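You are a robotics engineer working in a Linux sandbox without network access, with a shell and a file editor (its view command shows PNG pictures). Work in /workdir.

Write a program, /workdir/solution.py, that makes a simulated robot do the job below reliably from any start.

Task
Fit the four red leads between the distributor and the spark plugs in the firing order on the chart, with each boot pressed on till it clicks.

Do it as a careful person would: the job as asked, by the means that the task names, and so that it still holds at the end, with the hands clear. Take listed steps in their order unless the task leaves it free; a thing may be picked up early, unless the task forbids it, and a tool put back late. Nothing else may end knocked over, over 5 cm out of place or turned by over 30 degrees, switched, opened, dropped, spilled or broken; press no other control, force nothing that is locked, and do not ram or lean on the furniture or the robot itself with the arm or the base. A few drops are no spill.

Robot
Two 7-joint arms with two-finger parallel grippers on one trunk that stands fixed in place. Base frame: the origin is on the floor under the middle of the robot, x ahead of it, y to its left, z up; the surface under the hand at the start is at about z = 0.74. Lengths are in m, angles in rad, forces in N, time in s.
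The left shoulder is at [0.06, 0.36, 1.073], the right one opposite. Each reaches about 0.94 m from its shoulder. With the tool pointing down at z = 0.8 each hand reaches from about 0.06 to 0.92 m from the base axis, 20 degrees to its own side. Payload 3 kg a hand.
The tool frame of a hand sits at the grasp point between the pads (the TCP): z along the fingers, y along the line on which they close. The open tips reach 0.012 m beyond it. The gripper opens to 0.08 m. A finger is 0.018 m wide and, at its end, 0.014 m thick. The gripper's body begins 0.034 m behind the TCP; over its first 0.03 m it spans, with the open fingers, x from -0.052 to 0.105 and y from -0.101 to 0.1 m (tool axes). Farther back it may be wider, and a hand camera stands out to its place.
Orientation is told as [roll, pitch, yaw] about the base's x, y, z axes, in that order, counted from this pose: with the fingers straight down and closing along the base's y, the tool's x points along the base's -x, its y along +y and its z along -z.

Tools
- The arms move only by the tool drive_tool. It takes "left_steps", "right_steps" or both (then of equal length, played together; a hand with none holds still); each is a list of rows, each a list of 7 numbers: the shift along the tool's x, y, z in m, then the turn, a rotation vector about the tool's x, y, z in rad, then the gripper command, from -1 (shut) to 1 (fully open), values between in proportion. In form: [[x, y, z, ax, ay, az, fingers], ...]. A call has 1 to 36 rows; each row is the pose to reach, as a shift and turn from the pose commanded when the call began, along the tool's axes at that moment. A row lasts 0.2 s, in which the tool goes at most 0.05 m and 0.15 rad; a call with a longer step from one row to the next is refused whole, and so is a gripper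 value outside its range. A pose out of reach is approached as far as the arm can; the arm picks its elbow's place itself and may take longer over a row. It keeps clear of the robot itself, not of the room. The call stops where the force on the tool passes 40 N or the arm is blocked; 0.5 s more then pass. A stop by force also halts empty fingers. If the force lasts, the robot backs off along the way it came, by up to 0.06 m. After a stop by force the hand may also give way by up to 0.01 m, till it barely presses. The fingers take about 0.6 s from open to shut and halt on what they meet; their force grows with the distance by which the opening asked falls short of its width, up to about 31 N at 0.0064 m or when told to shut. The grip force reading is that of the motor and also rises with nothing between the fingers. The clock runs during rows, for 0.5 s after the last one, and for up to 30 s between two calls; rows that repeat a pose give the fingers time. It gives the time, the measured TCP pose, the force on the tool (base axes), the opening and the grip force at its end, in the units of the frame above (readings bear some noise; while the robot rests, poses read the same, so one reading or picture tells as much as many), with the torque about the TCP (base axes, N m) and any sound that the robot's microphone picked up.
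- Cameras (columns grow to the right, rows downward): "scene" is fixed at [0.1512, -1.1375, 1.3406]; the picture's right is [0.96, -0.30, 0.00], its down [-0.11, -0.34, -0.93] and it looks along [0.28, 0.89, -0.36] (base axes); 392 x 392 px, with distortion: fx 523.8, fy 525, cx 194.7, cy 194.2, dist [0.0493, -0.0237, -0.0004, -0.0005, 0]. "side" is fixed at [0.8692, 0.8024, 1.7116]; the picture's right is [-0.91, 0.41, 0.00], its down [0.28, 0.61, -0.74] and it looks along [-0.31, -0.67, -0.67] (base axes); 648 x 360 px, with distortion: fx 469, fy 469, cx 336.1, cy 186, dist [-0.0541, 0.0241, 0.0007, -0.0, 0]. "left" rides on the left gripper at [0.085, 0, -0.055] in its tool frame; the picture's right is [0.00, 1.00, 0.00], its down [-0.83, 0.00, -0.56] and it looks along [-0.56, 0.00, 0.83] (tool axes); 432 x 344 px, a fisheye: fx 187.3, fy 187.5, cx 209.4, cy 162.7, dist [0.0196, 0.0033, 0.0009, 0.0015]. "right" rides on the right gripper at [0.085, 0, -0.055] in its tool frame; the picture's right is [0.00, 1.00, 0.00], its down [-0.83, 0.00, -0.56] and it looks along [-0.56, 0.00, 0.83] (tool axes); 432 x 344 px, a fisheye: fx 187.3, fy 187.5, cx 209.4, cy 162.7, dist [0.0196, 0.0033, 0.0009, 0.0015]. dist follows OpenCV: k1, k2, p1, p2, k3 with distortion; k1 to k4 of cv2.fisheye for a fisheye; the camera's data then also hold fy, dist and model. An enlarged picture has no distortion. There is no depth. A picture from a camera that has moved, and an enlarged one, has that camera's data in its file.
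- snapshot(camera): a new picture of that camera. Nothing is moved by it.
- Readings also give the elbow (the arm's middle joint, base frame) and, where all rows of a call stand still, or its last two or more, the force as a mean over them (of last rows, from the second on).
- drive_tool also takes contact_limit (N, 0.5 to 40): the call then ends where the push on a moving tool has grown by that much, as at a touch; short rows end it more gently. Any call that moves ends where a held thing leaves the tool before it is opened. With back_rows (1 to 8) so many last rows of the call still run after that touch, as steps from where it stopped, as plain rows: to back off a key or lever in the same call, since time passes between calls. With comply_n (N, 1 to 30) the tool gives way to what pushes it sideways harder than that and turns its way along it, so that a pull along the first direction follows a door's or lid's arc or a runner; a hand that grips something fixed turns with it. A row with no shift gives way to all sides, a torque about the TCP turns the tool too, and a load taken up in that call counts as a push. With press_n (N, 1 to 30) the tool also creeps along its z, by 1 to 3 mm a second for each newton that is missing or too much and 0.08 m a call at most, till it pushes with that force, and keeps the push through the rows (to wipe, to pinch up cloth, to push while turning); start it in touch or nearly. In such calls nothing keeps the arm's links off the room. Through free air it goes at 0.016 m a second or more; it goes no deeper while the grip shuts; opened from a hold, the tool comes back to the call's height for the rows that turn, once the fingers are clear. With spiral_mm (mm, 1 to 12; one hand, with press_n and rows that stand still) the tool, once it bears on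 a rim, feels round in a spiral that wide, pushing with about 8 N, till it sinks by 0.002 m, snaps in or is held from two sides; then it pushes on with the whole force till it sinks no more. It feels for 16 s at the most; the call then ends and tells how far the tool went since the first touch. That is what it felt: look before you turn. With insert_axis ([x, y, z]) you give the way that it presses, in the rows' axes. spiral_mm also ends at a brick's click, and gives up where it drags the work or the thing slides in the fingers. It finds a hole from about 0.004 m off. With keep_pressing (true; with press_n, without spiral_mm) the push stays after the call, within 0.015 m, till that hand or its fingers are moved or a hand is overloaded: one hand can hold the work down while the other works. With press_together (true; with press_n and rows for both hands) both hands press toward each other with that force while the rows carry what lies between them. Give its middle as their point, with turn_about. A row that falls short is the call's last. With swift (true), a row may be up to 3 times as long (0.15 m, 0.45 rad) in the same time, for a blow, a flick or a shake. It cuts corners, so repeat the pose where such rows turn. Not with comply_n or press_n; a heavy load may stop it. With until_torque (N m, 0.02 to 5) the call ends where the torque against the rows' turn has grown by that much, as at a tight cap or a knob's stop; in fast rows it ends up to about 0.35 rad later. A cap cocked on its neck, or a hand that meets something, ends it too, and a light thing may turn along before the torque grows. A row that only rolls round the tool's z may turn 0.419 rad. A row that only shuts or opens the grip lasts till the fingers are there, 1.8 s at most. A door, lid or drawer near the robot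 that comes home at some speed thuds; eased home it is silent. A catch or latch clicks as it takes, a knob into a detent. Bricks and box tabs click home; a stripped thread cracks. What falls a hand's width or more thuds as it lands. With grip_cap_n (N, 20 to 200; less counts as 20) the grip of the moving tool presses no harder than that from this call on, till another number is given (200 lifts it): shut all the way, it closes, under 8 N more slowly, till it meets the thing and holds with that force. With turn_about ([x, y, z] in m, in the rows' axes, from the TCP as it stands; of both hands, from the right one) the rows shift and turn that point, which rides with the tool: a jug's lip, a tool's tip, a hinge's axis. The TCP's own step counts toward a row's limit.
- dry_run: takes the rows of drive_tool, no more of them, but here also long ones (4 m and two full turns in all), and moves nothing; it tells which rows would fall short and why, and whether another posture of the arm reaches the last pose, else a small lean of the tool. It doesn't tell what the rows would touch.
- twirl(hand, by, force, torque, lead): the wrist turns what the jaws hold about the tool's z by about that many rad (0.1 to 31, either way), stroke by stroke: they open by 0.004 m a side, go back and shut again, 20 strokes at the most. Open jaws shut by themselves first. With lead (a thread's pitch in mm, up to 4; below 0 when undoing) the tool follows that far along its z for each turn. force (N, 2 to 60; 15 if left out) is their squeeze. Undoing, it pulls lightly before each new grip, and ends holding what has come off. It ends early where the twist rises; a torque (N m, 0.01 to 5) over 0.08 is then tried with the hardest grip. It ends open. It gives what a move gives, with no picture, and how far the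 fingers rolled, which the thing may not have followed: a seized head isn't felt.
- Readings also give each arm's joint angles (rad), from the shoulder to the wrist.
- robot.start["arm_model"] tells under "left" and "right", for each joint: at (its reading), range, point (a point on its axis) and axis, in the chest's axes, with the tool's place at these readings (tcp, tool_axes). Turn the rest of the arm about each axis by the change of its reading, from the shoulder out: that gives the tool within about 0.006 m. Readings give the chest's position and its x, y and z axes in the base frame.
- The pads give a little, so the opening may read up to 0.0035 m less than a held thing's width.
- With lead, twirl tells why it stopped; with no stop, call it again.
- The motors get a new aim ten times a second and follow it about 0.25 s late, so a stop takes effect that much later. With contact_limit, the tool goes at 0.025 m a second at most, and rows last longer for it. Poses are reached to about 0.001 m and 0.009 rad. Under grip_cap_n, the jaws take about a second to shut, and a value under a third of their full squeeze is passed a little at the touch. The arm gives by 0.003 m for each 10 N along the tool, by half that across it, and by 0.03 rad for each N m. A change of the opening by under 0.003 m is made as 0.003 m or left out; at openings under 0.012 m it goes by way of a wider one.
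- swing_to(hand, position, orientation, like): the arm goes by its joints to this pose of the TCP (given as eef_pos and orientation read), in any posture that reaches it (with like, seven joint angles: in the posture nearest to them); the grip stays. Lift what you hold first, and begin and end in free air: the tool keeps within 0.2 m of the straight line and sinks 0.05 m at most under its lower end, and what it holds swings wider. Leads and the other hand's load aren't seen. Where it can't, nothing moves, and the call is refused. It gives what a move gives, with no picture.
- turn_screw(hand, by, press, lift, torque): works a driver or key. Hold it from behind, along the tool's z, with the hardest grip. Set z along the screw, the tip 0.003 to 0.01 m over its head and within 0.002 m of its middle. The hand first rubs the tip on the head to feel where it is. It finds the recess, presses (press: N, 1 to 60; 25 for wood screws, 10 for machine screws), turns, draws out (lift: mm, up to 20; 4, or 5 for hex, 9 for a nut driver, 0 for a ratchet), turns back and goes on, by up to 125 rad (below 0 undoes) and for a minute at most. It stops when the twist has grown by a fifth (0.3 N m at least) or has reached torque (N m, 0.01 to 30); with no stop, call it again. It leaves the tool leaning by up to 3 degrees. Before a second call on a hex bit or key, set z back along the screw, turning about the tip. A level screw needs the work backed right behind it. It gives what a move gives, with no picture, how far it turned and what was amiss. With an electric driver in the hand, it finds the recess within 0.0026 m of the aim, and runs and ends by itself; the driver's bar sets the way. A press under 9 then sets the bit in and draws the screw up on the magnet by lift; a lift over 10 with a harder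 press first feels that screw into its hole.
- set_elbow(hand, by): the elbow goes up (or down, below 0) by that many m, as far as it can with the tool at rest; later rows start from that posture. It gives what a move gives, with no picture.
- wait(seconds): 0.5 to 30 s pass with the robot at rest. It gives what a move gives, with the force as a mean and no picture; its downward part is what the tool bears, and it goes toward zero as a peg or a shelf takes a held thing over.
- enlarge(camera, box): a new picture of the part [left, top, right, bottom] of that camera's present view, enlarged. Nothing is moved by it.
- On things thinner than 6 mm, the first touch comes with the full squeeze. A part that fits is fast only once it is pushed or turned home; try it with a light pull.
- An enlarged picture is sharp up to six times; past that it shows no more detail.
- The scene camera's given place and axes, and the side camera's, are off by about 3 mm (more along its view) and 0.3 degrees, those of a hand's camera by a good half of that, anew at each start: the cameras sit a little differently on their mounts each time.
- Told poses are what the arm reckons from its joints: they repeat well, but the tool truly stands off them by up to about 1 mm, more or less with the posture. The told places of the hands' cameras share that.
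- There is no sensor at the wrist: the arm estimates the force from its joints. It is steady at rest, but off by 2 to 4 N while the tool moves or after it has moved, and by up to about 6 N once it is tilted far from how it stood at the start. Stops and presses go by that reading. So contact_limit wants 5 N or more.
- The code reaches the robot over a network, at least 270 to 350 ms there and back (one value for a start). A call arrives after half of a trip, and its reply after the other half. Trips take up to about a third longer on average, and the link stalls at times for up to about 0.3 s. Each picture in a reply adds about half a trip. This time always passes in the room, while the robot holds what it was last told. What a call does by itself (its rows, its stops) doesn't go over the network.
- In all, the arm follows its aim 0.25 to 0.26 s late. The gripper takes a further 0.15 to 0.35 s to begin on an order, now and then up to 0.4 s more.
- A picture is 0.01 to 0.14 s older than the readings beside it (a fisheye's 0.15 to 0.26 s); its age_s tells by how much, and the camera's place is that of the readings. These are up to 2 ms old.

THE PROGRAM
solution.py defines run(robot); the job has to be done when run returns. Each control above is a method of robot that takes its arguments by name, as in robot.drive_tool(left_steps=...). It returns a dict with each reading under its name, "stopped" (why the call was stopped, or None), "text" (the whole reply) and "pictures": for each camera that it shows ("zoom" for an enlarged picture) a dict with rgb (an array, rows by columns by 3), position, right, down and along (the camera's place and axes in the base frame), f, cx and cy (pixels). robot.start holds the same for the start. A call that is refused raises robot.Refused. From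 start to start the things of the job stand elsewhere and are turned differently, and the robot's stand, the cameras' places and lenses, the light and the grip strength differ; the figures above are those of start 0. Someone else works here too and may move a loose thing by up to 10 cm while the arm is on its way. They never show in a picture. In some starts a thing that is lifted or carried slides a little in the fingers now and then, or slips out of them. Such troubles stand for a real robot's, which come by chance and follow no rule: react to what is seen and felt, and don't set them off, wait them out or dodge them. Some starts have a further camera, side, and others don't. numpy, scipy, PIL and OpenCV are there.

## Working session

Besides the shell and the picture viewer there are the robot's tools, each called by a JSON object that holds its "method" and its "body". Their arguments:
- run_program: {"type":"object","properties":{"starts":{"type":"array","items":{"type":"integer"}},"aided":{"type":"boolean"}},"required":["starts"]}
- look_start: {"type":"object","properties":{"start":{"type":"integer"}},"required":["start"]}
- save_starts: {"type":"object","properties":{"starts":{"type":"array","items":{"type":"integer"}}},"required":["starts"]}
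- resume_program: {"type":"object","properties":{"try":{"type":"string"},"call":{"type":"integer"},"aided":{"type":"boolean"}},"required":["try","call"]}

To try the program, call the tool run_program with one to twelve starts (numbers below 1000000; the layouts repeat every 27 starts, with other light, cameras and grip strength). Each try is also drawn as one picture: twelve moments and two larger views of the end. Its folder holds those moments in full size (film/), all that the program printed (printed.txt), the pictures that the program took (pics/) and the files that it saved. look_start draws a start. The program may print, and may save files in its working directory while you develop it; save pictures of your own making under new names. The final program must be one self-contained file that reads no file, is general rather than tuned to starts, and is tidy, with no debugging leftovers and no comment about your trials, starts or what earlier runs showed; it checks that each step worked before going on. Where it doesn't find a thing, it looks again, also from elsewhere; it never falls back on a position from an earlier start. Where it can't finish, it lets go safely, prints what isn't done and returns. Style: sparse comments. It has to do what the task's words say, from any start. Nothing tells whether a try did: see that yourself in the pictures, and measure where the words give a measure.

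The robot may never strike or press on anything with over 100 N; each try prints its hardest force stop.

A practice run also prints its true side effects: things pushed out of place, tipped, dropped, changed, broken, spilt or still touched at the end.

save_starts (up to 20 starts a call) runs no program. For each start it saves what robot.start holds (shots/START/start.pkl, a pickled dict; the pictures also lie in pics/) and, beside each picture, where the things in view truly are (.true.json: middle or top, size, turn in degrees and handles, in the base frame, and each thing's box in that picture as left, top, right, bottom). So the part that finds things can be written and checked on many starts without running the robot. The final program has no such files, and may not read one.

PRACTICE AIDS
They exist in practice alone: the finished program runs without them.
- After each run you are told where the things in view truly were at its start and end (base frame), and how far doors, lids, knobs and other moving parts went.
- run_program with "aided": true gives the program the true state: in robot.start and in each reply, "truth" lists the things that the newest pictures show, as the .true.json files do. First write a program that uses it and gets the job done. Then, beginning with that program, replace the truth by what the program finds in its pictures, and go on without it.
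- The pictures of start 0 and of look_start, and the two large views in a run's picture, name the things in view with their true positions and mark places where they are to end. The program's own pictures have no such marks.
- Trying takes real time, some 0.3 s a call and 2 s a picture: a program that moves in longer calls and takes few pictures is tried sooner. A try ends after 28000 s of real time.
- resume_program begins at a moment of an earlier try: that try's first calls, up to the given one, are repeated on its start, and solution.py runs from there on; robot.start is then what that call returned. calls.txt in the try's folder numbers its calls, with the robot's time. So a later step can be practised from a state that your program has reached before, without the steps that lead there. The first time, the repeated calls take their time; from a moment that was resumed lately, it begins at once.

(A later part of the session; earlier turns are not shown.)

{"method": "run_program", "body": {"starts": [2,7,11,12,14,15,16,17,18,20], "aided": true}}

```text
start 2: the program ran to its end; ended at 718 s after 447 calls; force stops 0; side effects: none; picture: runs/027_start2/film.png
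truly, at the start (base frame, m): red plug lead middle [0.26, 0.132, 0.744]; lead boot middle [0.253, 0.304, 0.749], turned -2.0 degrees; lead boot middle [0.268, -0.04, 0.749], turned -5.0 degrees; red plug lead middle [0.295, 0.064, 0.744]; lead boot middle [0.284, 0.236, 0.749], turned -2.0 degrees; lead boot middle [0.306, -0.107, 0.749], turned -172.0 degrees; red plug lead middle [0.547, 0.039, 0.751]; lead boot middle [0.485, 0.199, 0.749], turned 23.0 degrees; lead boot middle [0.576, -0.129, 0.75], turned -175.0 degrees; red plug lead middle [0.519, -0.12, 0.744]; lead boot middle [0.589, 0.037, 0.749], turned 23.0 degrees; lead boot middle [0.463, -0.282, 0.749], turned 163.0 degrees; firing order chart middle [0.703, -0.014, 0.873], turned -96.0 degrees; brown mailer right lid wing middle [0.722, -0.442, 0.741], turned to 0.0 degrees (shut 90.0, open 0.0)
truly, at the end (base frame, m): red plug lead middle [0.4, 0.044, 0.953]; lead boot middle [0.4, 0.085, 0.834], turned -47.0 degrees; lead boot middle [0.378, -0.022, 0.896], turned -166.0 degrees; red plug lead middle [0.4, 0.092, 0.952]; lead boot middle [0.4, 0.15, 0.834], turned -36.0 degrees; lead boot middle [0.379, 0.022, 0.896], turned 174.0 degrees; red plug lead middle [0.406, -0.042, 0.952]; lead boot middle [0.422, 0.023, 0.896], turned -40.0 degrees; lead boot middle [0.4, -0.085, 0.835], turned 171.0 degrees; red plug lead middle [0.402, -0.092, 0.952]; lead boot middle [0.421, -0.022, 0.896], turned 176.0 degrees; lead boot middle [0.4, -0.15, 0.834], turned -90.0 degrees
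truly, parts that move: brown mailer right lid wing turns from 90 (shut) to 0 (open) degrees: 0 at the start, 0 to 0 on the way, 0 at the end; brown mailer tuck flap turns from 90 (shut) to 0 (open) degrees: -0 at the start, -0 to -0 on the way, -0 at the end

start 7: the program ran to its end; ended at 1031 s after 616 calls; force stops 0; side effects: none; picture: runs/027_start7/film.png
truly, at the start (base frame, m): red plug lead middle [0.44, 0.256, 0.742]; lead boot middle [0.53, 0.395, 0.708], turned -21.0 degrees; lead boot middle [0.339, 0.118, 0.74], turned 143.0 degrees; red plug lead middle [0.43, 0.054, 0.745]; lead boot middle [0.397, 0.223, 0.752], turned -18.0 degrees; lead boot middle [0.465, -0.115, 0.749], turned -168.0 degrees; red plug lead middle [0.676, 0.037, 0.744]; lead boot middle [0.679, 0.209, 0.749], turned -5.0 degrees; lead boot middle [0.674, -0.135, 0.749], turned -8.0 degrees; red plug lead middle [0.697, -0.034, 0.744]; lead boot middle [0.708, 0.138, 0.749], turned -9.0 degrees; lead boot middle [0.687, -0.206, 0.749], turned -179.0 degrees; firing order chart middle [0.851, -0.019, 0.873], turned -94.0 degrees
truly, at the end (base frame, m): red plug lead middle [0.538, 0.046, 0.95]; lead boot middle [0.55, 0.1, 0.834], turned 85.0 degrees; lead boot middle [0.528, -0.028, 0.896], turned 66.0 degrees; red plug lead middle [0.545, -0.01, 0.954]; lead boot middle [0.55, 0.035, 0.835], turned -62.0 degrees; lead boot middle [0.528, -0.072, 0.896], turned -152.0 degrees; red plug lead middle [0.57, -0.095, 0.952]; lead boot middle [0.572, -0.028, 0.896], turned -80.0 degrees; lead boot middle [0.55, -0.135, 0.835], turned -131.0 degrees; red plug lead middle [0.563, -0.151, 0.95]; lead boot middle [0.572, -0.072, 0.896],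 turned 7.0 degrees; lead boot middle [0.55, -0.2, 0.834], turned 172.0 degrees
truly, parts that move: brown mailer right lid wing turns from 90 (shut) to 0 (open) degrees: 0 at the start, 0 to 0 on the way, 0 at the end; brown mailer right back ear turns from 90 (shut) to 0 (open) degrees: 0 at the start, 0 to 0 on the way, 0 at the end
Trying again: no loose lead was found that a hand can take
Trying again: the lead is no longer where it was seen
Trying again: the lead is no longer where it was seen
Trying again: no loose lead was found that a hand can take
Trying again: the lead is no longer where it was seen

start 11: the program ran to its end; ended at 914 s after 521 calls; force stops 0; side effects: none; picture: runs/027_start11/film.png
truly, at the start (base frame, m): red plug lead middle [0.402, 0.066, 0.744]; lead boot middle [0.414, 0.238, 0.749], turned -9.0 degrees; lead boot middle [0.391, -0.105, 0.749], turned -11.0 degrees; red plug lead middle [0.455, -0.139, 0.744]; lead boot middle [0.434, 0.032, 0.749], turned 1.0 degrees; lead boot middle [0.477, -0.309, 0.749], turned -169.0 degrees; red plug lead middle [0.651, 0.07, 0.744]; lead boot middle [0.636, 0.241, 0.749], turned 1.0 degrees; lead boot middle [0.666, -0.102, 0.749], turned -2.0 degrees; red plug lead middle [0.691, -0.118, 0.744]; lead boot middle [0.686, 0.054, 0.749], turned -4.0 degrees; lead boot middle [0.697, -0.289, 0.749], turned -174.0 degrees
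truly, at the end (base frame, m): red plug lead middle [0.55, -0.009, 0.952]; lead boot middle [0.55, 0.035, 0.835], turned 26.0 degrees; lead boot middle [0.528, -0.072, 0.895], turned 105.0 degrees; red plug lead middle [0.543, 0.047, 0.951]; lead boot middle [0.55, 0.1, 0.834], turned -138.0 degrees; lead boot middle [0.528, -0.028, 0.895], turned -115.0 degrees; red plug lead middle [0.562, -0.095, 0.953]; lead boot middle [0.572, -0.028, 0.896], turned -76.0 degrees; lead boot middle [0.55, -0.135, 0.835], turned -136.0 degrees; red plug lead middle [0.555, -0.144, 0.952]; lead boot middle [0.572, -0.072, 0.896], turned -149.0 degrees; lead boot middle [0.55, -0.2, 0.834], turned -36.0 degrees
truly, parts that move: brown mailer right lid wing turns from 90 (shut) to 0 (open) degrees: 0 at the start, 0 to 0 on the way, 0 at the end; brown mailer tuck flap turns from 90 (shut) to 0 (open) degrees: -0 at the start, -0 to -0 on the way, -0 at the end
Trying again: an arm did not get where it was sent

start 12: the program ran to its end; ended at 1857 s after 2467 calls; force stops 0; side effects: none; picture: runs/027_start12/film.png
truly, at the start (base frame, m): red plug lead middle [0.402, -0.078, 0.744]; lead boot middle [0.408, 0.094, 0.749], turned -6.0 degrees; lead boot middle [0.397, -0.25, 0.749], turned -10.0 degrees; red plug lead middle [0.462, -0.149, 0.744]; lead boot middle [0.454, 0.023, 0.749], turned -3.0 degrees; lead boot middle [0.47, -0.321, 0.749], turned -173.0 degrees; red plug lead middle [0.722, -0.108, 0.748]; lead boot middle [0.655, 0.05, 0.749], turned -159.0 degrees; lead boot middle [0.804, -0.259, 0.75], turned 27.0 degrees; red plug lead middle [0.736, -0.203, 0.745]; lead boot middle [0.709, -0.034, 0.75], turned -169.0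 degrees; lead boot middle [0.731, -0.372, 0.749], turned -12.0 degrees
truly, at the end (base frame, m): red plug lead middle [0.402, -0.078, 0.744]; lead boot middle [0.408, 0.094, 0.749], turned -6.0 degrees; lead boot middle [0.397, -0.25, 0.749], turned -10.0 degrees; red plug lead middle [0.543, -0.006, 0.953]; lead boot middle [0.55, 0.035, 0.834], turned -88.0 degrees; lead boot middle [0.528, -0.072, 0.895], turned -111.0 degrees; red plug lead middle [0.734, -0.13, 0.744]; lead boot middle [0.657, 0.024, 0.749], turned 27.0 degrees; lead boot middle [0.808, -0.285, 0.749], turned -155.0 degrees; red plug lead middle [0.558, -0.097, 0.952]; lead boot middle [0.572, -0.028, 0.896], turned -101.0 degrees; lead boot middle [0.55, -0.135, 0.835], turned -105.0 degrees
truly, parts that move: brown mailer right lid wing turns from 90 (shut) to 0 (open) degrees: 0 at the start, 0 to 0 on the way, 0 at the end; brown mailer tuck flap turns from 90 (shut) to 0 (open) degrees: -0 at the start, -0 to -0 on the way, -0 at the end; brown mailer right back ear turns from 90 (shut) to 0 (open) degrees: 0 at the start, 0 to 0 on the way, 0 at the end; brown mailer lid turns from 90 (shut) to 0 (open) degrees: -0 at the start, -0 to -0 on the way, -0 at the end
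Trying again: no loose lead was found that a hand can take
Trying again: no loose lead was found that a hand can take
Trying again: no loose lead was found that a hand can take
Trying again: no loose lead was found that a hand can take
Trying again: no loose lead was found that a hand can take
Trying again: no loose lead was found that a hand can take
Trying again: no loose lead was found that a hand can take
Trying again: no loose lead was found that a hand can take
Trying again: no loose lead was found that a hand can take
Trying again: no loose lead was found that a hand can take
Trying again: no loose lead was found that a hand can take
Trying again: no loose lead was found that a hand can take
Trying again: no loose lead was found that a hand can take
Trying again: no loose lead was found that a hand can take
Trying again: no loose lead was found that a hand can take
Trying again: no loose lead was found that a hand can take
Trying again: no loose lead was found that a hand can take
Trying again: no loose lead was found that a hand can take
Trying again: no loose lead was found that a hand can take
Trying again: no loose lead was found that a hand can take
Trying again: no loose lead was found that a hand can take
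Not done: the lead for plug 4 is not fitted.
Not done: the lead for plug 1 is not fitted.

start 14: the program ran to its end; ended at 744 s after 448 calls; force stops 0; side effects: none; picture: runs/027_start14/film.png
truly, at the start (base frame, m): red plug lead middle [0.405, 0.0, 0.744]; lead boot middle [0.402, 0.172, 0.749], turned -3.0 degrees; lead boot middle [0.409, -0.172, 0.749], turned -7.0 degrees; red plug lead middle [0.429, -0.166, 0.744]; lead boot middle [0.447, 0.005, 0.749], turned 1.0 degrees; lead boot middle [0.406, -0.336, 0.749], turned 1.0 degrees; red plug lead middle [0.662, 0.045, 0.745]; lead boot middle [0.68, 0.215, 0.749], turned 178.0 degrees; lead boot middle [0.623, -0.122, 0.755], turned 56.0 degrees; red plug lead middle [0.692, -0.132, 0.744]; lead boot middle [0.717, 0.038, 0.749], turned -10.0 degrees; lead boot middle [0.667, -0.302, 0.749], turned -178.0 degrees
truly, at the end (base frame, m): red plug lead middle [0.543, 0.046, 0.952]; lead boot middle [0.55, 0.1, 0.835], turned -136.0 degrees; lead boot middle [0.528, -0.028, 0.896], turned -115.0 degrees; red plug lead middle [0.544, -0.004, 0.953]; lead boot middle [0.55, 0.035, 0.834], turned -133.0 degrees; lead boot middle [0.528, -0.072, 0.896], turned -112.0 degrees; red plug lead middle [0.551, -0.149, 0.951]; lead boot middle [0.572, -0.072, 0.895], turned -147.0 degrees; lead boot middle [0.55, -0.2, 0.834], turned -38.0 degrees; red plug lead middle [0.561, -0.097, 0.953]; lead boot middle [0.572, -0.028, 0.895], turned -90.0 degrees; lead boot middle [0.55, -0.135, 0.835], turned -111.0 degrees
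truly, parts that move: brown mailer right lid wing turns from 90 (shut) to 0 (open) degrees: 0 at the start, 0 to 0 on the way, 0 at the end; brown mailer tuck flap turns from 90 (shut) to 0 (open) degrees: -0 at the start, -0 to -0 on the way, -0 at the end; brown mailer right back ear turns from 90 (shut) to 0 (open) degrees: 0 at the start, 0 to 0 on the way, 0 at the end

start 15: the program ran to its end; ended at 740 s after 439 calls; force stops 0; side effects: none; picture: runs/027_start15/film.png
truly, at the start (base frame, m): red plug lead middle [0.395, 0.057, 0.744]; lead boot middle [0.393, 0.229, 0.749], turned -4.0 degrees; lead boot middle [0.398, -0.115, 0.749], turned -7.0 degrees; red plug lead middle [0.438, -0.071, 0.744]; lead boot middle [0.435, 0.101, 0.749], turned -4.0 degrees; lead boot middle [0.442, -0.243, 0.749], turned -174.0 degrees; red plug lead middle [0.656, -0.015, 0.744]; lead boot middle [0.651, 0.157, 0.749], turned 3.0 degrees; lead boot middle [0.647, -0.187, 0.749], turned 175.0 degrees; red plug lead middle [0.655, -0.216, 0.744]; lead boot middle [0.71, -0.053, 0.749], turned -13.0 degrees; lead boot middle [0.601, -0.379, 0.749], turned 151.0 degrees; firing order chart middle [0.844, -0.082, 0.873], turned -90.0 degrees
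truly, at the end (base frame, m): red plug lead middle [0.547, -0.004, 0.952]; lead boot middle [0.55, 0.035, 0.835], turned -6.0 degrees; lead boot middle [0.528, -0.072, 0.895], turned -167.0 degrees; red plug lead middle [0.542, 0.049, 0.951]; lead boot middle [0.55, 0.1, 0.834], turned -138.0 degrees; lead boot middle [0.528, -0.028, 0.895], turned -112.0 degrees; red plug lead middle [0.553, -0.149, 0.952]; lead boot middle [0.572, -0.072, 0.896], turned -150.0 degrees; lead boot middle [0.55, -0.2, 0.835], turned -38.0 degrees; red plug lead middle [0.561, -0.095, 0.953]; lead boot middle [0.572, -0.028, 0.896], turned -89.0 degrees; lead boot middle [0.55, -0.135, 0.835], turned -66.0 degrees
truly, parts that move: brown mailer tuck flap turns from 90 (shut) to 0 (open) degrees: -0 at the start, -0 to -0 on the way, -0 at the end; brown mailer right lid wing turns from 90 (shut) to 0 (open) degrees: 0 at the start, 0 to 0 on the way, 0 at the end; brown mailer lid turns from 90 (shut) to 0 (open) degrees: -0 at the start, -0 to -0 on the way, -0 at the end

start 16: the program ran to its end; ended at 779 s after 456 calls; force stops 0; side effects: none; picture: runs/027_start16/film.png
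truly, at the start (base frame, m): red plug lead middle [0.429, 0.058, 0.744]; lead boot middle [0.447, 0.228, 0.749], turned 2.0 degrees; lead boot middle [0.402, -0.112, 0.749], turned -7.0 degrees; red plug lead middle [0.45, -0.016, 0.744]; lead boot middle [0.472, 0.155, 0.749], turned 67.0 degrees; lead boot middle [0.431, -0.187, 0.749], turned 167.0 degrees; red plug lead middle [0.699, 0.032, 0.745]; lead boot middle [0.688, 0.204, 0.749], turned 0.0 degrees; lead boot middle [0.726, -0.137, 0.749], turned -167.0 degrees; red plug lead middle [0.668, -0.244, 0.744]; lead boot middle [0.683, -0.072, 0.749], turned 8.0 degrees; lead boot middle [0.658, -0.416, 0.749], turned 171.0 degrees; firing order chart middle [0.856, -0.019, 0.873], turned -95.0 degrees
truly, at the end (base frame, m): red plug lead middle [0.542, -0.006, 0.954]; lead boot middle [0.55, 0.035, 0.835], turned -138.0 degrees; lead boot middle [0.528, -0.072, 0.896], turned -106.0 degrees; red plug lead middle [0.538, 0.051, 0.951]; lead boot middle [0.55, 0.1, 0.834], turned -140.0 degrees; lead boot middle [0.528, -0.028, 0.895], turned -68.0 degrees; red plug lead middle [0.563, -0.094, 0.953]; lead boot middle [0.572, -0.028, 0.896], turned -68.0 degrees; lead boot middle [0.55, -0.135, 0.835], turned -102.0 degrees; red plug lead middle [0.556, -0.144, 0.953]; lead boot middle [0.572, -0.072, 0.896], turned -161.0 degrees; lead boot middle [0.55, -0.2, 0.835], turned -14.0 degrees
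truly, parts that move: brown mailer right lid wing turns from 90 (shut) to 0 (open) degrees: 0 at the start, 0 to 0 on the way, 0 at the end; brown mailer tuck flap turns from 90 (shut) to 0 (open) degrees: -0 at the start, -0 to -0 on the way, -0 at the end; brown mailer right back ear turns from 90 (shut) to 0 (open) degrees: 0 at the start, 0 to 0 on the way, 0 at the end; brown mailer lid turns from 90 (shut) to 0 (open) degrees: -0 at the start, -0 to -0 on the way, -0 at the end

start 17: the program ran to its end; ended at 751 s after 444 calls; force stops 0; side effects: none; picture: runs/027_start17/film.png
truly, at the start (base frame, m): red plug lead middle [0.243, 0.076, 0.744]; lead boot middle [0.24, 0.248, 0.749], turned -4.0 degrees; lead boot middle [0.246, -0.096, 0.749], turned -6.0 degrees; red plug lead middle [0.281, 0.013, 0.744]; lead boot middle [0.28, 0.185, 0.749], turned -5.0 degrees; lead boot middle [0.283, -0.159, 0.749], turned -175.0 degrees; red plug lead middle [0.493, 0.085, 0.744]; lead boot middle [0.484, 0.257, 0.749], turned -2.0 degrees; lead boot middle [0.502, -0.087, 0.749], turned -5.0 degrees; red plug lead middle [0.56, -0.117, 0.744]; lead boot middle [0.564, 0.055, 0.749], turned -7.0 degrees; lead boot middle [0.556, -0.289, 0.749], turned -177.0 degrees; firing order chart middle [0.731, 0.019, 0.873], turned -88.0 degrees; brown mailer right lid wing middle [0.722, -0.442, 0.741], turned to 0.0 degrees (shut 90.0, open 0.0)
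truly, at the end (base frame, m): red plug lead middle [0.399, 0.044, 0.952]; lead boot middle [0.4, 0.085, 0.834], turned -47.0 degrees; lead boot middle [0.378, -0.022, 0.895], turned -167.0 degrees; red plug lead middle [0.398, 0.092, 0.952]; lead boot middle [0.4, 0.15, 0.834], turned -27.0 degrees; lead boot middle [0.378, 0.022, 0.896], turned 174.0 degrees; red plug lead middle [0.412, -0.097, 0.952]; lead boot middle [0.422, -0.022, 0.896], turned -61.0 degrees; lead boot middle [0.4, -0.15, 0.835], turned 179.0 degrees; red plug lead middle [0.407, -0.049, 0.952]; lead boot middle [0.422, 0.022, 0.896], turned -87.0 degrees; lead boot middle [0.4, -0.085, 0.835], turned -159.0 degrees
truly, parts that move: brown mailer right lid wing turns from 90 (shut) to 0 (open) degrees: 0 at the start, 0 to 0 on the way, 0 at the end; brown mailer tuck flap turns from 90 (shut) to 0 (open) degrees: -0 at the start, -0 to -0 on the way, -0 at the end; brown mailer right back ear turns from 90 (shut) to 0 (open) degrees: 0 at the start, 0 to 0 on the way, 0 at the end; brown mailer lid turns from 90 (shut) to 0 (open) degrees: -0 at the start, -0 to -0 on the way, -0 at the end

start 18: the program ran to its end; ended at 714 s after 431 calls; force stops 0; side effects: none; picture: runs/027_start18/film.png
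truly, at the start (base frame, m): red plug lead middle [0.442, 0.021, 0.744]; lead boot middle [0.46, 0.192, 0.749], turned -11.0 degrees; lead boot middle [0.424, -0.15, 0.749], turned -13.0 degrees; red plug lead middle [0.464, -0.169, 0.744]; lead boot middle [0.46, 0.003, 0.749], turned -5.0 degrees; lead boot middle [0.468, -0.341, 0.749], turned -175.0 degrees; red plug lead middle [0.66, -0.015, 0.744]; lead boot middle [0.66, 0.157, 0.749], turned -5.0 degrees; lead boot middle [0.659, -0.187, 0.749], turned -8.0 degrees; red plug lead middle [0.675, -0.165, 0.744]; lead boot middle [0.68, 0.007, 0.749], turned -8.0 degrees; lead boot middle [0.67, -0.337, 0.749], turned -178.0 degrees
truly, at the end (base frame, m): red plug lead middle [0.548, 0.048, 0.951]; lead boot middle [0.55, 0.1, 0.834], turned -29.0 degrees; lead boot middle [0.528, -0.028, 0.895], turned 175.0 degrees; red plug lead middle [0.545, -0.007, 0.954]; lead boot middle [0.55, 0.036, 0.835], turned -89.0 degrees; lead boot middle [0.528, -0.072, 0.896], turned -112.0 degrees; red plug lead middle [0.553, -0.149, 0.952]; lead boot middle [0.572, -0.072, 0.896], turned -143.0 degrees; lead boot middle [0.55, -0.2, 0.835], turned -37.0 degrees; red plug lead middle [0.563, -0.096, 0.952]; lead boot middle [0.572, -0.028, 0.895], turned -91.0 degrees; lead boot middle [0.55, -0.135, 0.834], turned -110.0 degrees
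truly, parts that move: brown mailer right lid wing turns from 90 (shut) to 0 (open) degrees: 0 at the start, 0 to 0 on the way, 0 at the end; brown mailer tuck flap turns from 90 (shut) to 0 (open) degrees: -0 at the start, -0 to -0 on the way, -0 at the end; brown mailer right back ear turns from 90 (shut) to 0 (open) degrees: 0 at the start, 0 to 0 on the way, 0 at the end; brown mailer lid turns from 90 (shut) to 0 (open) degrees: -0 at the start, -0 to -0 on the way, -0 at the end

start 20: the program ran to its end; ended at 902 s after 518 calls; force stops 0; side effects: none; picture: runs/027_start20/film.png
truly, at the start (base frame, m): red plug lead middle [0.427, 0.082, 0.744]; lead boot middle [0.452, 0.252, 0.749], turned -13.0 degrees; lead boot middle [0.403, -0.088, 0.749], turned -16.0 degrees; red plug lead middle [0.43, -0.08, 0.744]; lead boot middle [0.445, 0.092, 0.749], turned -11.0 degrees; lead boot middle [0.415, -0.251, 0.749], turned 179.0 degrees; red plug lead middle [0.654, -0.074, 0.744]; lead boot middle [0.654, 0.098, 0.749], turned -4.0 degrees; lead boot middle [0.655, -0.246, 0.749], turned -8.0 degrees; red plug lead middle [0.695, -0.091, 0.744]; lead boot middle [0.697, 0.081, 0.749], turned -6.0 degrees; lead boot middle [0.694, -0.263, 0.749], turned -176.0 degrees; firing order chart middle [0.882, 0.011, 0.873], turned -105.0 degrees
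truly, at the end (base frame, m): red plug lead middle [0.552, -0.009, 0.952]; lead boot middle [0.55, 0.035, 0.835], turned 21.0 degrees; lead boot middle [0.528, -0.072, 0.895], turned 103.0 degrees; red plug lead middle [0.542, 0.048, 0.952]; lead boot middle [0.55, 0.1, 0.835], turned -139.0 degrees; lead boot middle [0.528, -0.028, 0.896], turned -113.0 degrees; red plug lead middle [0.564, -0.145, 0.951]; lead boot middle [0.572, -0.072, 0.896], turned -1.0 degrees; lead boot middle [0.55, -0.2, 0.834], turned 173.0 degrees; red plug lead middle [0.568, -0.095, 0.952]; lead boot middle [0.572, -0.028, 0.896], turned -88.0 degrees; lead boot middle [0.551, -0.135, 0.835], turned -111.0 degrees
truly, parts that move: brown mailer right lid wing turns from 90 (shut) to 0 (open) degrees: 0 at the start, 0 to 0 on the way, 0 at the end; brown mailer right back ear turns from 90 (shut) to 0 (open) degrees: 0 at the start, 0 to 0 on the way, 0 at the end; brown mailer tuck flap turns from 90 (shut) to 0 (open) degrees: -0 at the start, -0 to -0 on the way, -0 at the end
Trying again: an arm did not get where it was sent
```

```bash
cd /workdir && ls && ls dev src && wc -l src/*.py && cat dev/n.sh && ls -d */027* 2>/dev/null; ls tries 2>/dev/null | tail -20
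```

```text
__pycache__
dev
pics
runs
shots
solution.py
src
start0
dev:
L.py
build.sh
c1.py
c2.py
c3.py
cal.pkl
e1.py
e2.py
e3.py
e4.py
e5.py
e6.py
e7.py
ed.py
geo.py
h1.py
heads.pkl
hook.py
k1.py
k2.py
k3.py
kin.py
leads_022_start13_0.pkl
leads_022_start1_0.pkl
leads_022_start2_0.pkl
leads_022_start7_0.pkl
leads_025_start2_0.pkl
leads_025_start7_0.pkl
lib0.py
m1.png
m2.png
mont.py
n.sh
o1.txt
old
show.py
t1.py
t10.py
t11.py
t12.py
t13.py
t14.py
t15.py
t2.py
t3.py
t4.py
t5.py
t6.py
t7.py
t8.py
t9.py
v1.py
v2.py
v3.py
v4.py
v5.py
v6.py
v7.py
x1.py
x2.py
x3.py
x4.py
x5.py
x6.py
x7.py
x8.py
y1.py
y2.py
y3.py
y4.py
y5.py
y6.py
y7.py
y8.py
y9.py

src:
a_base.py
b_head.py
c_leads.py
d_site.py
e_stance.py
m_rig.py
r_job.py
  315 src/a_base.py
  128 src/b_head.py
  260 src/c_leads.py
  252 src/d_site.py
   85 src/e_stance.py
  144 src/m_rig.py
  436 src/r_job.py
 1620 total
#!/bin/bash
# n.sh run pattern
for d in /workdir/runs/$1_start*; do echo "== $(basename $d) $(tail -n 1 $d/printed.txt | cut -c1-150)"; grep -E "${2:-.}" $d/notes.txt | cut -c1-${3:-200}; done
runs/027_start11
runs/027_start12
runs/027_start14
runs/027_start15
runs/027_start16
runs/027_start17
runs/027_start18
runs/027_start2
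runs/027_start20
runs/027_start7
```

```bash
cd /workdir && cat src/r_job.py
```

```text
ATTEMPTS = 8
CATCH_GAP = 0.06
WATCH_PLACES = [(-0.11, 0.22), (-0.02, 0.15), (0.11, 0.19)]


class Job:
    def __init__(self, robot):
        self.rig = Rig(robot)
        self.site = None
        self.attempt = 0
        self.trying = None

    @property
    def holders(self):
        return [arm for arm in self.rig.arms if arm.boot]

    def go(self, paths, **options):
        holders = self.holders
        arrived = self.rig.move(paths, **options)
        if holders != self.holders:
            raise Trouble("the lead slipped out of the fingers")
        if not arrived:
            raise Trouble("an arm did not get where it was sent")

    def watch_pose(self, arm, ahead, aside):
        return Pose(self.site.spot(ahead, arm.side * aside, CLEAR_Z), aimed(arm.inward, np.radians(100)))

    def park_pose(self, arm):
        return Pose(self.site.spot(-0.05, arm.side * 0.36, 1.22), aimed(arm.inward, np.radians(80)))

    def park(self, *arms):
        self.go({arm: [self.park_pose(arm)] for arm in arms})
        for arm in arms:
            self.rig.relax(arm)

    def survey_site(self):
        """Finds the engine and its chart, reads the chart and calibrates the cameras."""
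        rig = self.rig
        for ahead, dip in ((0.38, 70), (0.32, 85), (0.46, 75), (0.28, 60)):
            rig.move({arm: [Pose(np.array([ahead, arm.side * 0.2, CARRY_Z]), aimed(0, np.radians(dip)))]
                      for arm in rig.arms})
            wide = [rig.look(arm) for arm in rig.arms]
            rough = find_head(wide)
            if rough is None:
                continue
            head = standing(*rough)
            sheets = [rig.look(arm, head.out([0.26, 0, 0.12]), 0.26) for arm in rig.arms]
            chart = find_chart(wide, [rough[0] + 0.25, rough[1], 0], [0.15, 0.25, 0.4])
            wiring = chart is not None and read_chart(sheets, standing(*chart))
            if not wiring:
                continue
            groups = [[rig.look(arm, head.out(TIPS), 0.03)] for arm in rig.arms]
            for forth, aside, z, dip in ((-0.09, 0.2, CLEAR_Z, 100), (-0.03, 0.16, 1.0, 55)):
                rig.move({arm: [Pose(np.array([rough[0] + forth, rough[1] + arm.side * aside, z]),
                                     aimed(arm.inward, np.radians(dip)))] for arm in rig.arms})
                for arm, group in zip(rig.arms, groups):
                    group.append(rig.look(arm, head.out(TIPS[TIPS[:, 1] * arm.side > -0.03]), 0.02))
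            self.rise()
            record("head", left=groups[0], right=groups[1], rough=rough) #D
            if found := fit_head(groups, rough):
                rig.mounts = dict(zip(rig.arms, found[1]))
                note("head", found[0].p * 1000, found[1], wiring) #D
                return Site(found[0], standing(*chart), wiring)
        raise Trouble("the engine or its chart could not be made out")

    def rise(self):
        self.rig.move({arm: [arm.pose.at_height(max(arm.pose.p[2], CARRY_Z))] for arm in self.rig.arms}, step=0.025)

    def inspect(self):
        """Notes where the chart stands now, and which terminals show their brass again."""
        rig, site = self.rig, self.site
        self.park(*rig.arms)
        self.go({arm: [self.watch_pose(arm, *WATCH_PLACES[0])] for arm in rig.arms})
        wide = [rig.look(arm) for arm in rig.arms]
        before = [*site.chart.p[:2], np.arctan2(site.chart.R[1, 0], site.chart.R[0, 0])]
        chart = find_chart(wide, before, [0.1, 0.1, 0.2])
        note("chart", None if chart is None else chart - before) #D
        if chart is not None and norm((chart - before)[:2]) > 0.02:
            site.chart = standing(*chart)
        if site.seated:
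            views = [rig.look(arm, site.tips, 0.03) for arm in rig.arms]
            record("bare", views=views, site=site) #D
            misses = np.array([brass_misses(view, site.tips - BRASS_DROP * Z) for view in views])
            site.seated -= set(np.flatnonzero(misses.max(0) < 0.003).tolist())

    def find_leads(self):
        """The loose boots, each with its cable; later attempts look from elsewhere and more widely."""
        rig, site = self.rig, self.site
        shift, margin = [(0, 0.21), (0.03, 0.26), (-0.03, 0.32)][self.attempt % 3]
        places = {arm: [self.watch_pose(arm, ahead + shift, aside + shift) for ahead, aside in WATCH_PLACES]
                  for arm in rig.arms}
        views = {arm: [] for arm in rig.arms}
        for number in range(len(WATCH_PLACES)):
            self.go({arm: [places[arm][number]] for arm in rig.arms})
            for arm in rig.arms:
                views[arm].append(rig.look(arm, site.spot(-0.01, arm.side * 0.19, BENCH), margin))
        record("leads", views=sum(views.values(), []), site=site) #D
        return loose_leads(site, list(views.values()))

    def showing(self, holder, held, spent=0.0, plan=None, share=0.0):
        """How this hand shows its lead to the other, both turned by that share toward their stances."""
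        site, catcher = self.site, self.rig.other(holder)
        if not plan:
            return showing(held, spent, site.head.p, heading(holder.inward), holder.inward, catcher.inward)
        mine, other = (site.tips[plan[arm].terminal] for arm in (holder, catcher))
        return showing(held, spent, (mine + other) / 2, unit(across(other - mine, Z)),
                       *(arm.inward + share * (plan[arm].yaw - arm.inward) for arm in (holder, catcher)))

    def lifting(self, arm, pose, held, spent):
        """The way of a hand that has taken a lead at this pose: up, and on to where it shows it."""
        shown = self.showing(arm, held, spent).holder
        return [pose.at_height(SHOW_Z - 0.08), Pose(np.append(pose.p[:2], shown.p[2]), shown.R), shown]

    def choose_pick(self, leads, plan):
        """The best grasp on a loose lead, with the arm for it and that arm's whole way."""
        hard, soft = self.site.hard(), self.site.soft()

        def with_arm(grasp):
            pose = grasp.pose
            for arm in self.rig.arms:
                firm = wrist_room(pose, arm.shoulder, hard)
                if firm > 0.005:
                    way = [pose.at_height(CLEAR_Z), pose, *self.lifting(arm, pose, grasp.held, grasp.spent)]
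                    cost = (3 * tightness(firm, 0.03) + tightness(wrist_room(pose, arm.shoulder, soft), 0.03)
                            + 0.4 * angle_between(pose.R[:, 1], way[-1].R[:, 1]) ** 2
                            + 0.8 * abs(plan[self.rig.other(arm)].yaw + arm.inward)
                            + 4 * max(0, -arm.side * pose.p[1] - 0.1))
                    yield Pick(grasp.cost + cost, grasp, arm, way)

        for pick in islice(cheapest(pick_options(self.site, leads), with_arm), 80):
            if not self.rig.shortfall({pick.arm: [pick.way[0], pick.way[1].shifted(-0.01 * Z), *pick.way[2:]]}):
                return pick
        raise Trouble("no loose lead was found that a hand can take")

    def look_closely(self, arm, grasp):
        """Brings the hand over the grasp, and corrects that by two close views."""
        pose, boot, views = grasp.pose, grasp.lead.boot, []
        stretch = grasp.lead.cable[round(grasp.spent / 0.01) + np.arange(-1, 2)]
        for path in ([pose.at_height(CLEAR_Z), pose.shifted(0.13 * Z)], [pose.shifted(0.04 * Z)]):
            self.go({arm: path})
            views.append(self.rig.look(arm, stretch[1] if grasp.spent else boot.middle, 0.055))
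        record("close", views=views, boot=boot, stretch=stretch, spent=grasp.spent) #D
        if grasp.spent:
            shift, match = cable_shift(views, stretch)
        else:
            free = 0.1 if abs(boot.middle[2] - BENCH - BOOT_RADIUS) < 0.001 else 1
            found, match = fit_boot(views, boot, [0.003, 0.003, 0.004 * free, 0.06, 0.06, 0.08 * free])
            shift = found.middle - boot.middle
        note("close", match, shift) #D
        if match < 0.5:
            raise Trouble("the lead is no longer where it was seen")
        return pose.shifted(shift)

    def pick(self, plan):
        """Takes a lead off the bench and holds it up."""
        rig = self.rig
        leads = self.find_leads()
        self.park(*rig.arms)
        _, grasp, arm, way = self.choose_pick(leads, plan)
        note("pick", len(leads), arm.name, grasp.cost, grasp.lead.score, grasp.spent, np.degrees(np.arcsin(grasp.held.axis[2])), grasp.gap, grasp.pose.p, "err", boot_error(grasp.lead.boot)) #D
        arm.opening, arm.way_out, self.trying = grasp.gap, way[:1], grasp.pose
        pose = self.look_closely(arm, grasp)
        rig.move({arm: [pose.shifted(0.025 * Z), pose]}, contact_limit=8)
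        if norm(arm.pose.p - pose.p) > 0.005:
            raise Trouble("the fingers met something on the way down")
        self.shut(arm, grasp.held, grasp.spent)
        self.go({arm: way[2:3]}, step=0.025, slack=0.04)
        arm.way_out, self.trying = [], None
        self.go({arm: way[3:]}, step=0.025, slack=0.04)

    def shut(self, arm, held, spent=0.0):
        opening, width = arm.opening, 2 * (CABLE_RADIUS if spent else BOOT_RADIUS)
        self.rig.set_opening(arm, 0)
        note("shut", arm.name, arm.gap) #D
        if not width - 0.0035 < arm.gap < width + 0.002:
            self.rig.set_opening(arm, opening)
            raise Trouble("the fingers did not close on the lead")
        arm.boot, arm.spent = held, spent

    def let_go(self, arm, opening):
        arm.boot = None
        self.rig.set_opening(arm, opening)

    def measure_grip(self, arm):
        """Sees how the boot sits in the hand; True if it can be pressed on like that."""
        view = self.rig.look(arm, arm.pose.out(arm.boot.at(0.026)), 0.04).seen_from(arm.pose)
        record("grip", views=[view], boot=arm.boot, pose=arm.pose) #D
        # One view tells the slant poorly, so it is taken as unchanged unless it clearly isn't.
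        boot, match = fit_boot([view], arm.boot, [0.004, 0.001, 0.004, 0.02, 0.02, 0.02])
        turned, turned_match = fit_boot([view], arm.boot, [0.007, 0.001, 0.007, 0.15, 0.02, 0.15])
        if turned_match > match + 0.2:
            boot, match = turned, turned_match
        note("grip", arm.name, match, "fault", grip_fault(boot), "err", boot_error(boot.out_of(arm.pose), arm.pose)) #D
        if match > 0.55:
            arm.boot = Boot(boot.neck * [1, 0, 1], unit(boot.axis * [1, 0, 1]))
        return match > 0.55 and grip_fault(arm.boot) < 1 and arm.gap > 0.0145

    def catch(self, holder, shown):
        """The holder lets the lead hang toward the other hand, which takes the free boot."""
        rig, catcher = self.rig, self.rig.other(holder)
        catcher.opening = CATCH_GAP
        self.go({holder: [shown.holder]}, step=0.025)
        views, expected = [], shown.boot.middle
        for eye in shown.eyes + [eye.shifted(-0.03 * Z).backed(0.04) for eye in shown.eyes[::-1]]:
            self.go({catcher: [eye]})
            look = rig.look if views else rig.look_when_still
            views.append(look(catcher, expected, 0.07 + 0.025 * len(views)))
            found = find_boots(views, lambda points: norm(points - expected) < 0.04 * (len(views) + 1), 10) if views[1:] else []
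            if found := [(score - 3 * norm(boot.middle - expected), boot) for score, boot in found if boot.middle[2] > 1.02]:
                break
        else:
            record("hang", views=views, expected=expected) #D
            raise Trouble("the free end of the lead was not found")
        record("hang", views=views, expected=expected) #D
        boot = max(found, key=lambda pair: pair[0])[1]
        note("hang", len(views), len(found), "off", boot.middle - expected, np.degrees(angle_between(boot.axis, -Z)), "err", boot_error(boot)) #D
        for ease in (0, 0.15, 0.3, 0.5, 1):
            forward = heading(shown.yaw + ease * (catcher.inward - shown.yaw))
            pose = grasp_on(boot.at(HOLD), boot.axis, forward, SLANT)
            if not rig.shortfall({catcher: [pose.backed(0.1), pose.backed(-0.01)]}):
                break
        if ease: note("ease", ease) #D
        catcher.way_out = [pose.backed(0.09)]
        self.go({catcher: [pose.backed(0.09), pose.backed(0.05)]})
        views.append(rig.look(catcher, boot.middle, 0.05))
        record("near", views=views[-1:], boot=boot) #D
        boot, match = fit_boot(views[-1:], *search_boot(views, boot, [0.006] * 3 + [0.1] * 3)[:1], [0.002] * 3 + [0.04] * 3)
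        note("near", match, "err", boot_error(boot)) #D
        if match < 0.5:
            raise Trouble("the free end of the lead is no longer where it was seen")
        pose = grasp_on(boot.at(HOLD), boot.axis, forward, SLANT)
        self.go({catcher: [pose.backed(0.035), pose]}, step=0.02)
        self.shut(catcher, GOOD_GRIP)
        catcher.way_out = []

    def hand_over(self, keeper):
        """With both ends held up side by side, the other hand lets go of its end."""
        giver = self.rig.other(keeper)
        self.go({arm: [self.showing(arm, arm.boot).holder.shifted(0.65 * arm.spent * heading(arm.inward))]
                 for arm in self.rig.arms}, step=0.025)
        self.let_go(giver, CATCH_GAP)
        self.go({giver: [giver.pose.backed(0.05)]})
        self.park(giver)

    def way_to(self, stance, held=GOOD_GRIP):
        return approach(held, self.site.seat(stance.terminal), stance.yaw)

    def shortfall(self, ways):
        """The arms that could not take these ways to their seats in turn, with some margin at the end."""
        first, second = ways
        one, two = ([*way, Pose(way.home.p - 0.008 * Z, way.home.R @ turn(Y, -0.05))] for way in ways.values())
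        one += [one[1], one[0], self.park_pose(first)]
        return self.rig.shortfall({first: one, second: two[:1] + two[1:2] * (len(one) - 2) + two[1:]})

    def grip_both(self, giver, plan):
        """Leaves a boot well held in each hand, with the cable untwisted for the planned stances."""
        rig, keeper = self.rig, self.rig.other(giver)
        self.park(keeper)
        self.catch(giver, self.showing(giver, giver.boot, giver.spent))
        self.hand_over(keeper)
        for share in (1, 0.7, 0.4, 0):
            shown = self.showing(keeper, keeper.boot, 0, plan, share)
            ways = {keeper: [shown.holder], giver: [Pose(giver.pose.p, shown.eyes[0].R), *shown.eyes, shown.catcher]}
            if not rig.shortfall(ways):
                break
        note("share", share) #D
        self.go({arm: way[:1] for arm, way in ways.items()}, step=0.025)
        # With its elbow on top, an arm that points ahead would run out of wrist travel.
        for arm in rig.arms:
            if np.cos(plan[arm].yaw) > 0.5:
                rig.set_elbow(arm, [-0.12, -0.25, -0.05][self.attempt % 3])
        self.catch(keeper, shown)

    def push_home(self, arm, home):
        """Feels the boot onto the tip below it and pushes in small steps; True once it clicks."""
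        rig = self.rig
        self.go({arm: [home.shifted((SEAT_DEPTH + 0.002) * Z)]}, step=0.005)
        reply = rig.send({arm: [arm.pose] * 3}, press_n=12, spiral_mm=4, insert_axis=(-Z @ arm.pose.R).tolist())
        note("spiral", arm.pose.p - home.p, arm.force, (reply["stopped"] or "")[29:70]) #D
        if arm.pose.p[2] - home.p[2] > 0.016 or norm(across(arm.pose.p - home.p, Z)) > 0.007:
            return False
        forces = [] #D
        for _ in range(20):
            height = arm.pose.p[2] - home.p[2]
            if "snap" in reply["text"] or height < -0.005 or not arm.boot:
                break
            step = 0.003 if height > 0.006 and arm.force[2] < 12 else 0.0012
            reply = rig.send({arm: [arm.pose.shifted(-step * Z)] * 2})
            forces.append(f"{1000 * (arm.pose.p[2] - home.p[2]):.1f}:{arm.force[2]:.0f}") #D
            if reply["stopped"]:
                break
        note("push", "snap" in reply["text"], *forces) #D
        return "snap" in reply["text"]

    def press_on(self, arm, stance):
        """From behind its terminal, presses the boot on till it clicks, lets go and leaves."""
        rig, site = self.rig, self.site
        for offset in (0, 0.002, -0.002):
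            good, way = self.measure_grip(arm), self.way_to(stance, arm.boot)
            if not good or room(way[2:], RELEASE_GAP, site.hard()) < -0.002:
                raise Trouble("the boot has shifted in the fingers")
            arm.way_out, self.trying = [way.behind], way.home
            self.go({arm: [way.ready]}, step=0.02)
            if self.measure_grip(arm) and norm(arm.pose.out(arm.boot.mouth) - site.tips[stance.terminal]) < 0.022:
                way = self.way_to(stance, arm.boot)
                arm.way_out = [way.ready, way.behind]
                self.go({arm: [way.ready]})
                if self.push_home(arm, way.home.shifted(offset * heading(stance.yaw))):
                    break
            self.go({arm: arm.way_out}, step=0.008)
        else:
            raise Trouble("the boot did not click")
        site.seated.add(stance.terminal)
        rig.send({arm: [arm.pose.shifted(0.0002 * max(arm.force[2] - 4, 0) * Z)] * 2})
        self.let_go(arm, RELEASE_GAP)
        arm.way_out, self.trying = [way.behind, way.top], None
        self.go({arm: [arm.pose.backed(0.03), way.behind]}, step=0.015)
        self.go({arm: [way.top, self.park_pose(arm)]})
        arm.way_out = []

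    def pull_off(self, arm, stance):
        """Takes a boot off its terminal again, to fit its lead anew."""
        rig, way = self.rig, self.way_to(stance)
        self.park(arm)
        arm.opening, arm.way_out, self.trying = RELEASE_GAP, [way.behind, way.top], way.home
        self.go({arm: [way.top, way.behind]})
        arm.way_out.insert(0, way.home.backed(0.03))
        self.go({arm: [way.home.backed(0.03), way.home]}, contact_limit=10)
        self.shut(arm, GOOD_GRIP)
        for _ in range(12):
            if rig.send({arm: [arm.pose.shifted(0.0015 * Z)] * 2})["stopped"] or arm.gap < 0.0145:
                break
            note("pull", arm.pose.p - way.home.p, arm.force) #D
            if arm.pose.p[2] > way.home.p[2] + 0.006 and arm.force[2] > -10:
                self.site.seated.discard(stance.terminal)
                arm.way_out, self.trying = [way.ready, way.behind], None
                return self.back_out()
        self.let_go(arm, RELEASE_GAP)
        raise Trouble("a boot would not come off again")

    def back_out(self):
        """Each hand leaves the way it came; empty ones park."""
        for arm in self.rig.arms:
            if not arm.boot and not arm.opening:
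                self.let_go(arm, RELEASE_GAP)
            for pose in arm.way_out + ([] if arm.boot else [self.park_pose(arm)]):
                if pose.p[2] > CLEAR_Z > arm.pose.p[2]:
                    self.rig.move({arm: [arm.pose.at_height(CLEAR_Z)]}, step=0.02)
                self.rig.move({arm: [pose]}, step=0.02)
            arm.way_out = []

    def fit_lead(self, pair):
        rig, site = self.rig, self.site
        ends = zip(rig.arms, sorted(pair, key=lambda terminal: -site.tips[terminal, 1]))
        ends = dict(sorted(ends, key=lambda end: -end[1]))
        site.cables.pop(pair, None)
        if not self.holders:
            self.park(*rig.arms)
        plan = plan_stances(site, dict.fromkeys(ends, GOOD_GRIP), ends, self.shortfall)
        note("plan", *[f"{a.name[0]}{s.terminal}@{np.degrees(s.yaw):.0f}:{s.cost:.1f}" for a, s in plan.items()]) #D
        for arm in ends:
            if ends[arm] in site.seated:
                self.pull_off(arm, plan[arm])
        if self.holders:
            self.rise()
        else:
            self.pick(plan)
        if len(self.holders) == 2:
            self.hand_over(min(rig.arms, key=lambda arm: grip_fault(arm.boot) + (arm.gap < 0.0145)))
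        if not self.holders:
            raise Trouble("the lead slipped out of the fingers")
        self.grip_both(self.holders[0], plan)
        if not all([self.measure_grip(arm) for arm in ends]):
            raise Trouble("a boot sits badly in the fingers")
        plan = plan_stances(site, {arm: arm.boot for arm in ends}, ends, self.shortfall)
        note("plan", *[f"{a.name[0]}{s.terminal}@{np.degrees(s.yaw):.0f}:{s.cost:.1f}" for a, s in plan.items()]) #D
        self.go({arm: self.way_to(plan[arm], arm.boot)[:2] for arm in ends}, step=0.025)
        for arm in ends:
            self.press_on(arm, plan[arm])
        site.cables[pair] = arch(*(site.seat(terminal).neck for terminal in pair))

    def put_down(self):
        """Lays a lead that can't be fitted on the bench in front of the engine."""
        rig, site = self.rig, self.site
        for arm in self.holders[1:]:
            self.let_go(arm, CATCH_GAP)
        for arm in self.holders:
            if all((tower in site.seated) == (plug in site.seated) for tower, plug in site.wiring):
                self.rise()
                self.back_out()
                low = Pose(site.spot(-0.11, arm.side * 0.17, BENCH + 0.025), aimed(arm.inward, np.radians(90)))
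                high = low.shifted(0.24 * Z + 0.13 * heading(arm.inward))
                rig.move({arm: [high.at_height(SHOW_Z), high, low.shifted(0.08 * Z)]}, step=0.02)
                rig.move({arm: [low]}, contact_limit=8)
            self.let_go(arm, 0.03)
        self.back_out()

    def unfitted(self):
        """The pairs of terminals still to join: rear towers before front ones, inner plugs before outer."""
        return sorted((pair for pair in self.site.wiring if not self.site.seated.issuperset(pair)),
                      key=lambda pair: (-TIPS[pair[0], 0], abs(TIPS[pair[1], 1])))

    def run(self):
        self.site = site = self.survey_site()
        attempts = dict.fromkeys(site.wiring, 0)
        pair = None
        for _ in range(5 * ATTEMPTS):
            try:
                if not self.holders:
                    self.inspect()
                    pair = next((pair for pair in self.unfitted() if attempts[pair] < ATTEMPTS), None)
                    if pair is None:
                        break
                self.attempt = attempts[pair]
                attempts[pair] += 1
                self.fit_lead(pair)
            except Trouble as trouble:
                print("Trying again:", trouble)
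                note("TROUBLE", trouble) #D
                site.failures += [self.trying] if self.trying else []
                self.trying = None
                self.back_out()
                if self.holders and attempts[pair] == ATTEMPTS:
                    self.put_down()
        self.put_down()
        for tower, plug in self.unfitted():
            print(f"Not done: the lead for plug {plug - 3} is not fitted.")


def run(robot):
    try:
        Job(robot).run()
    except Trouble as trouble:
        print("Not done:", trouble)
```

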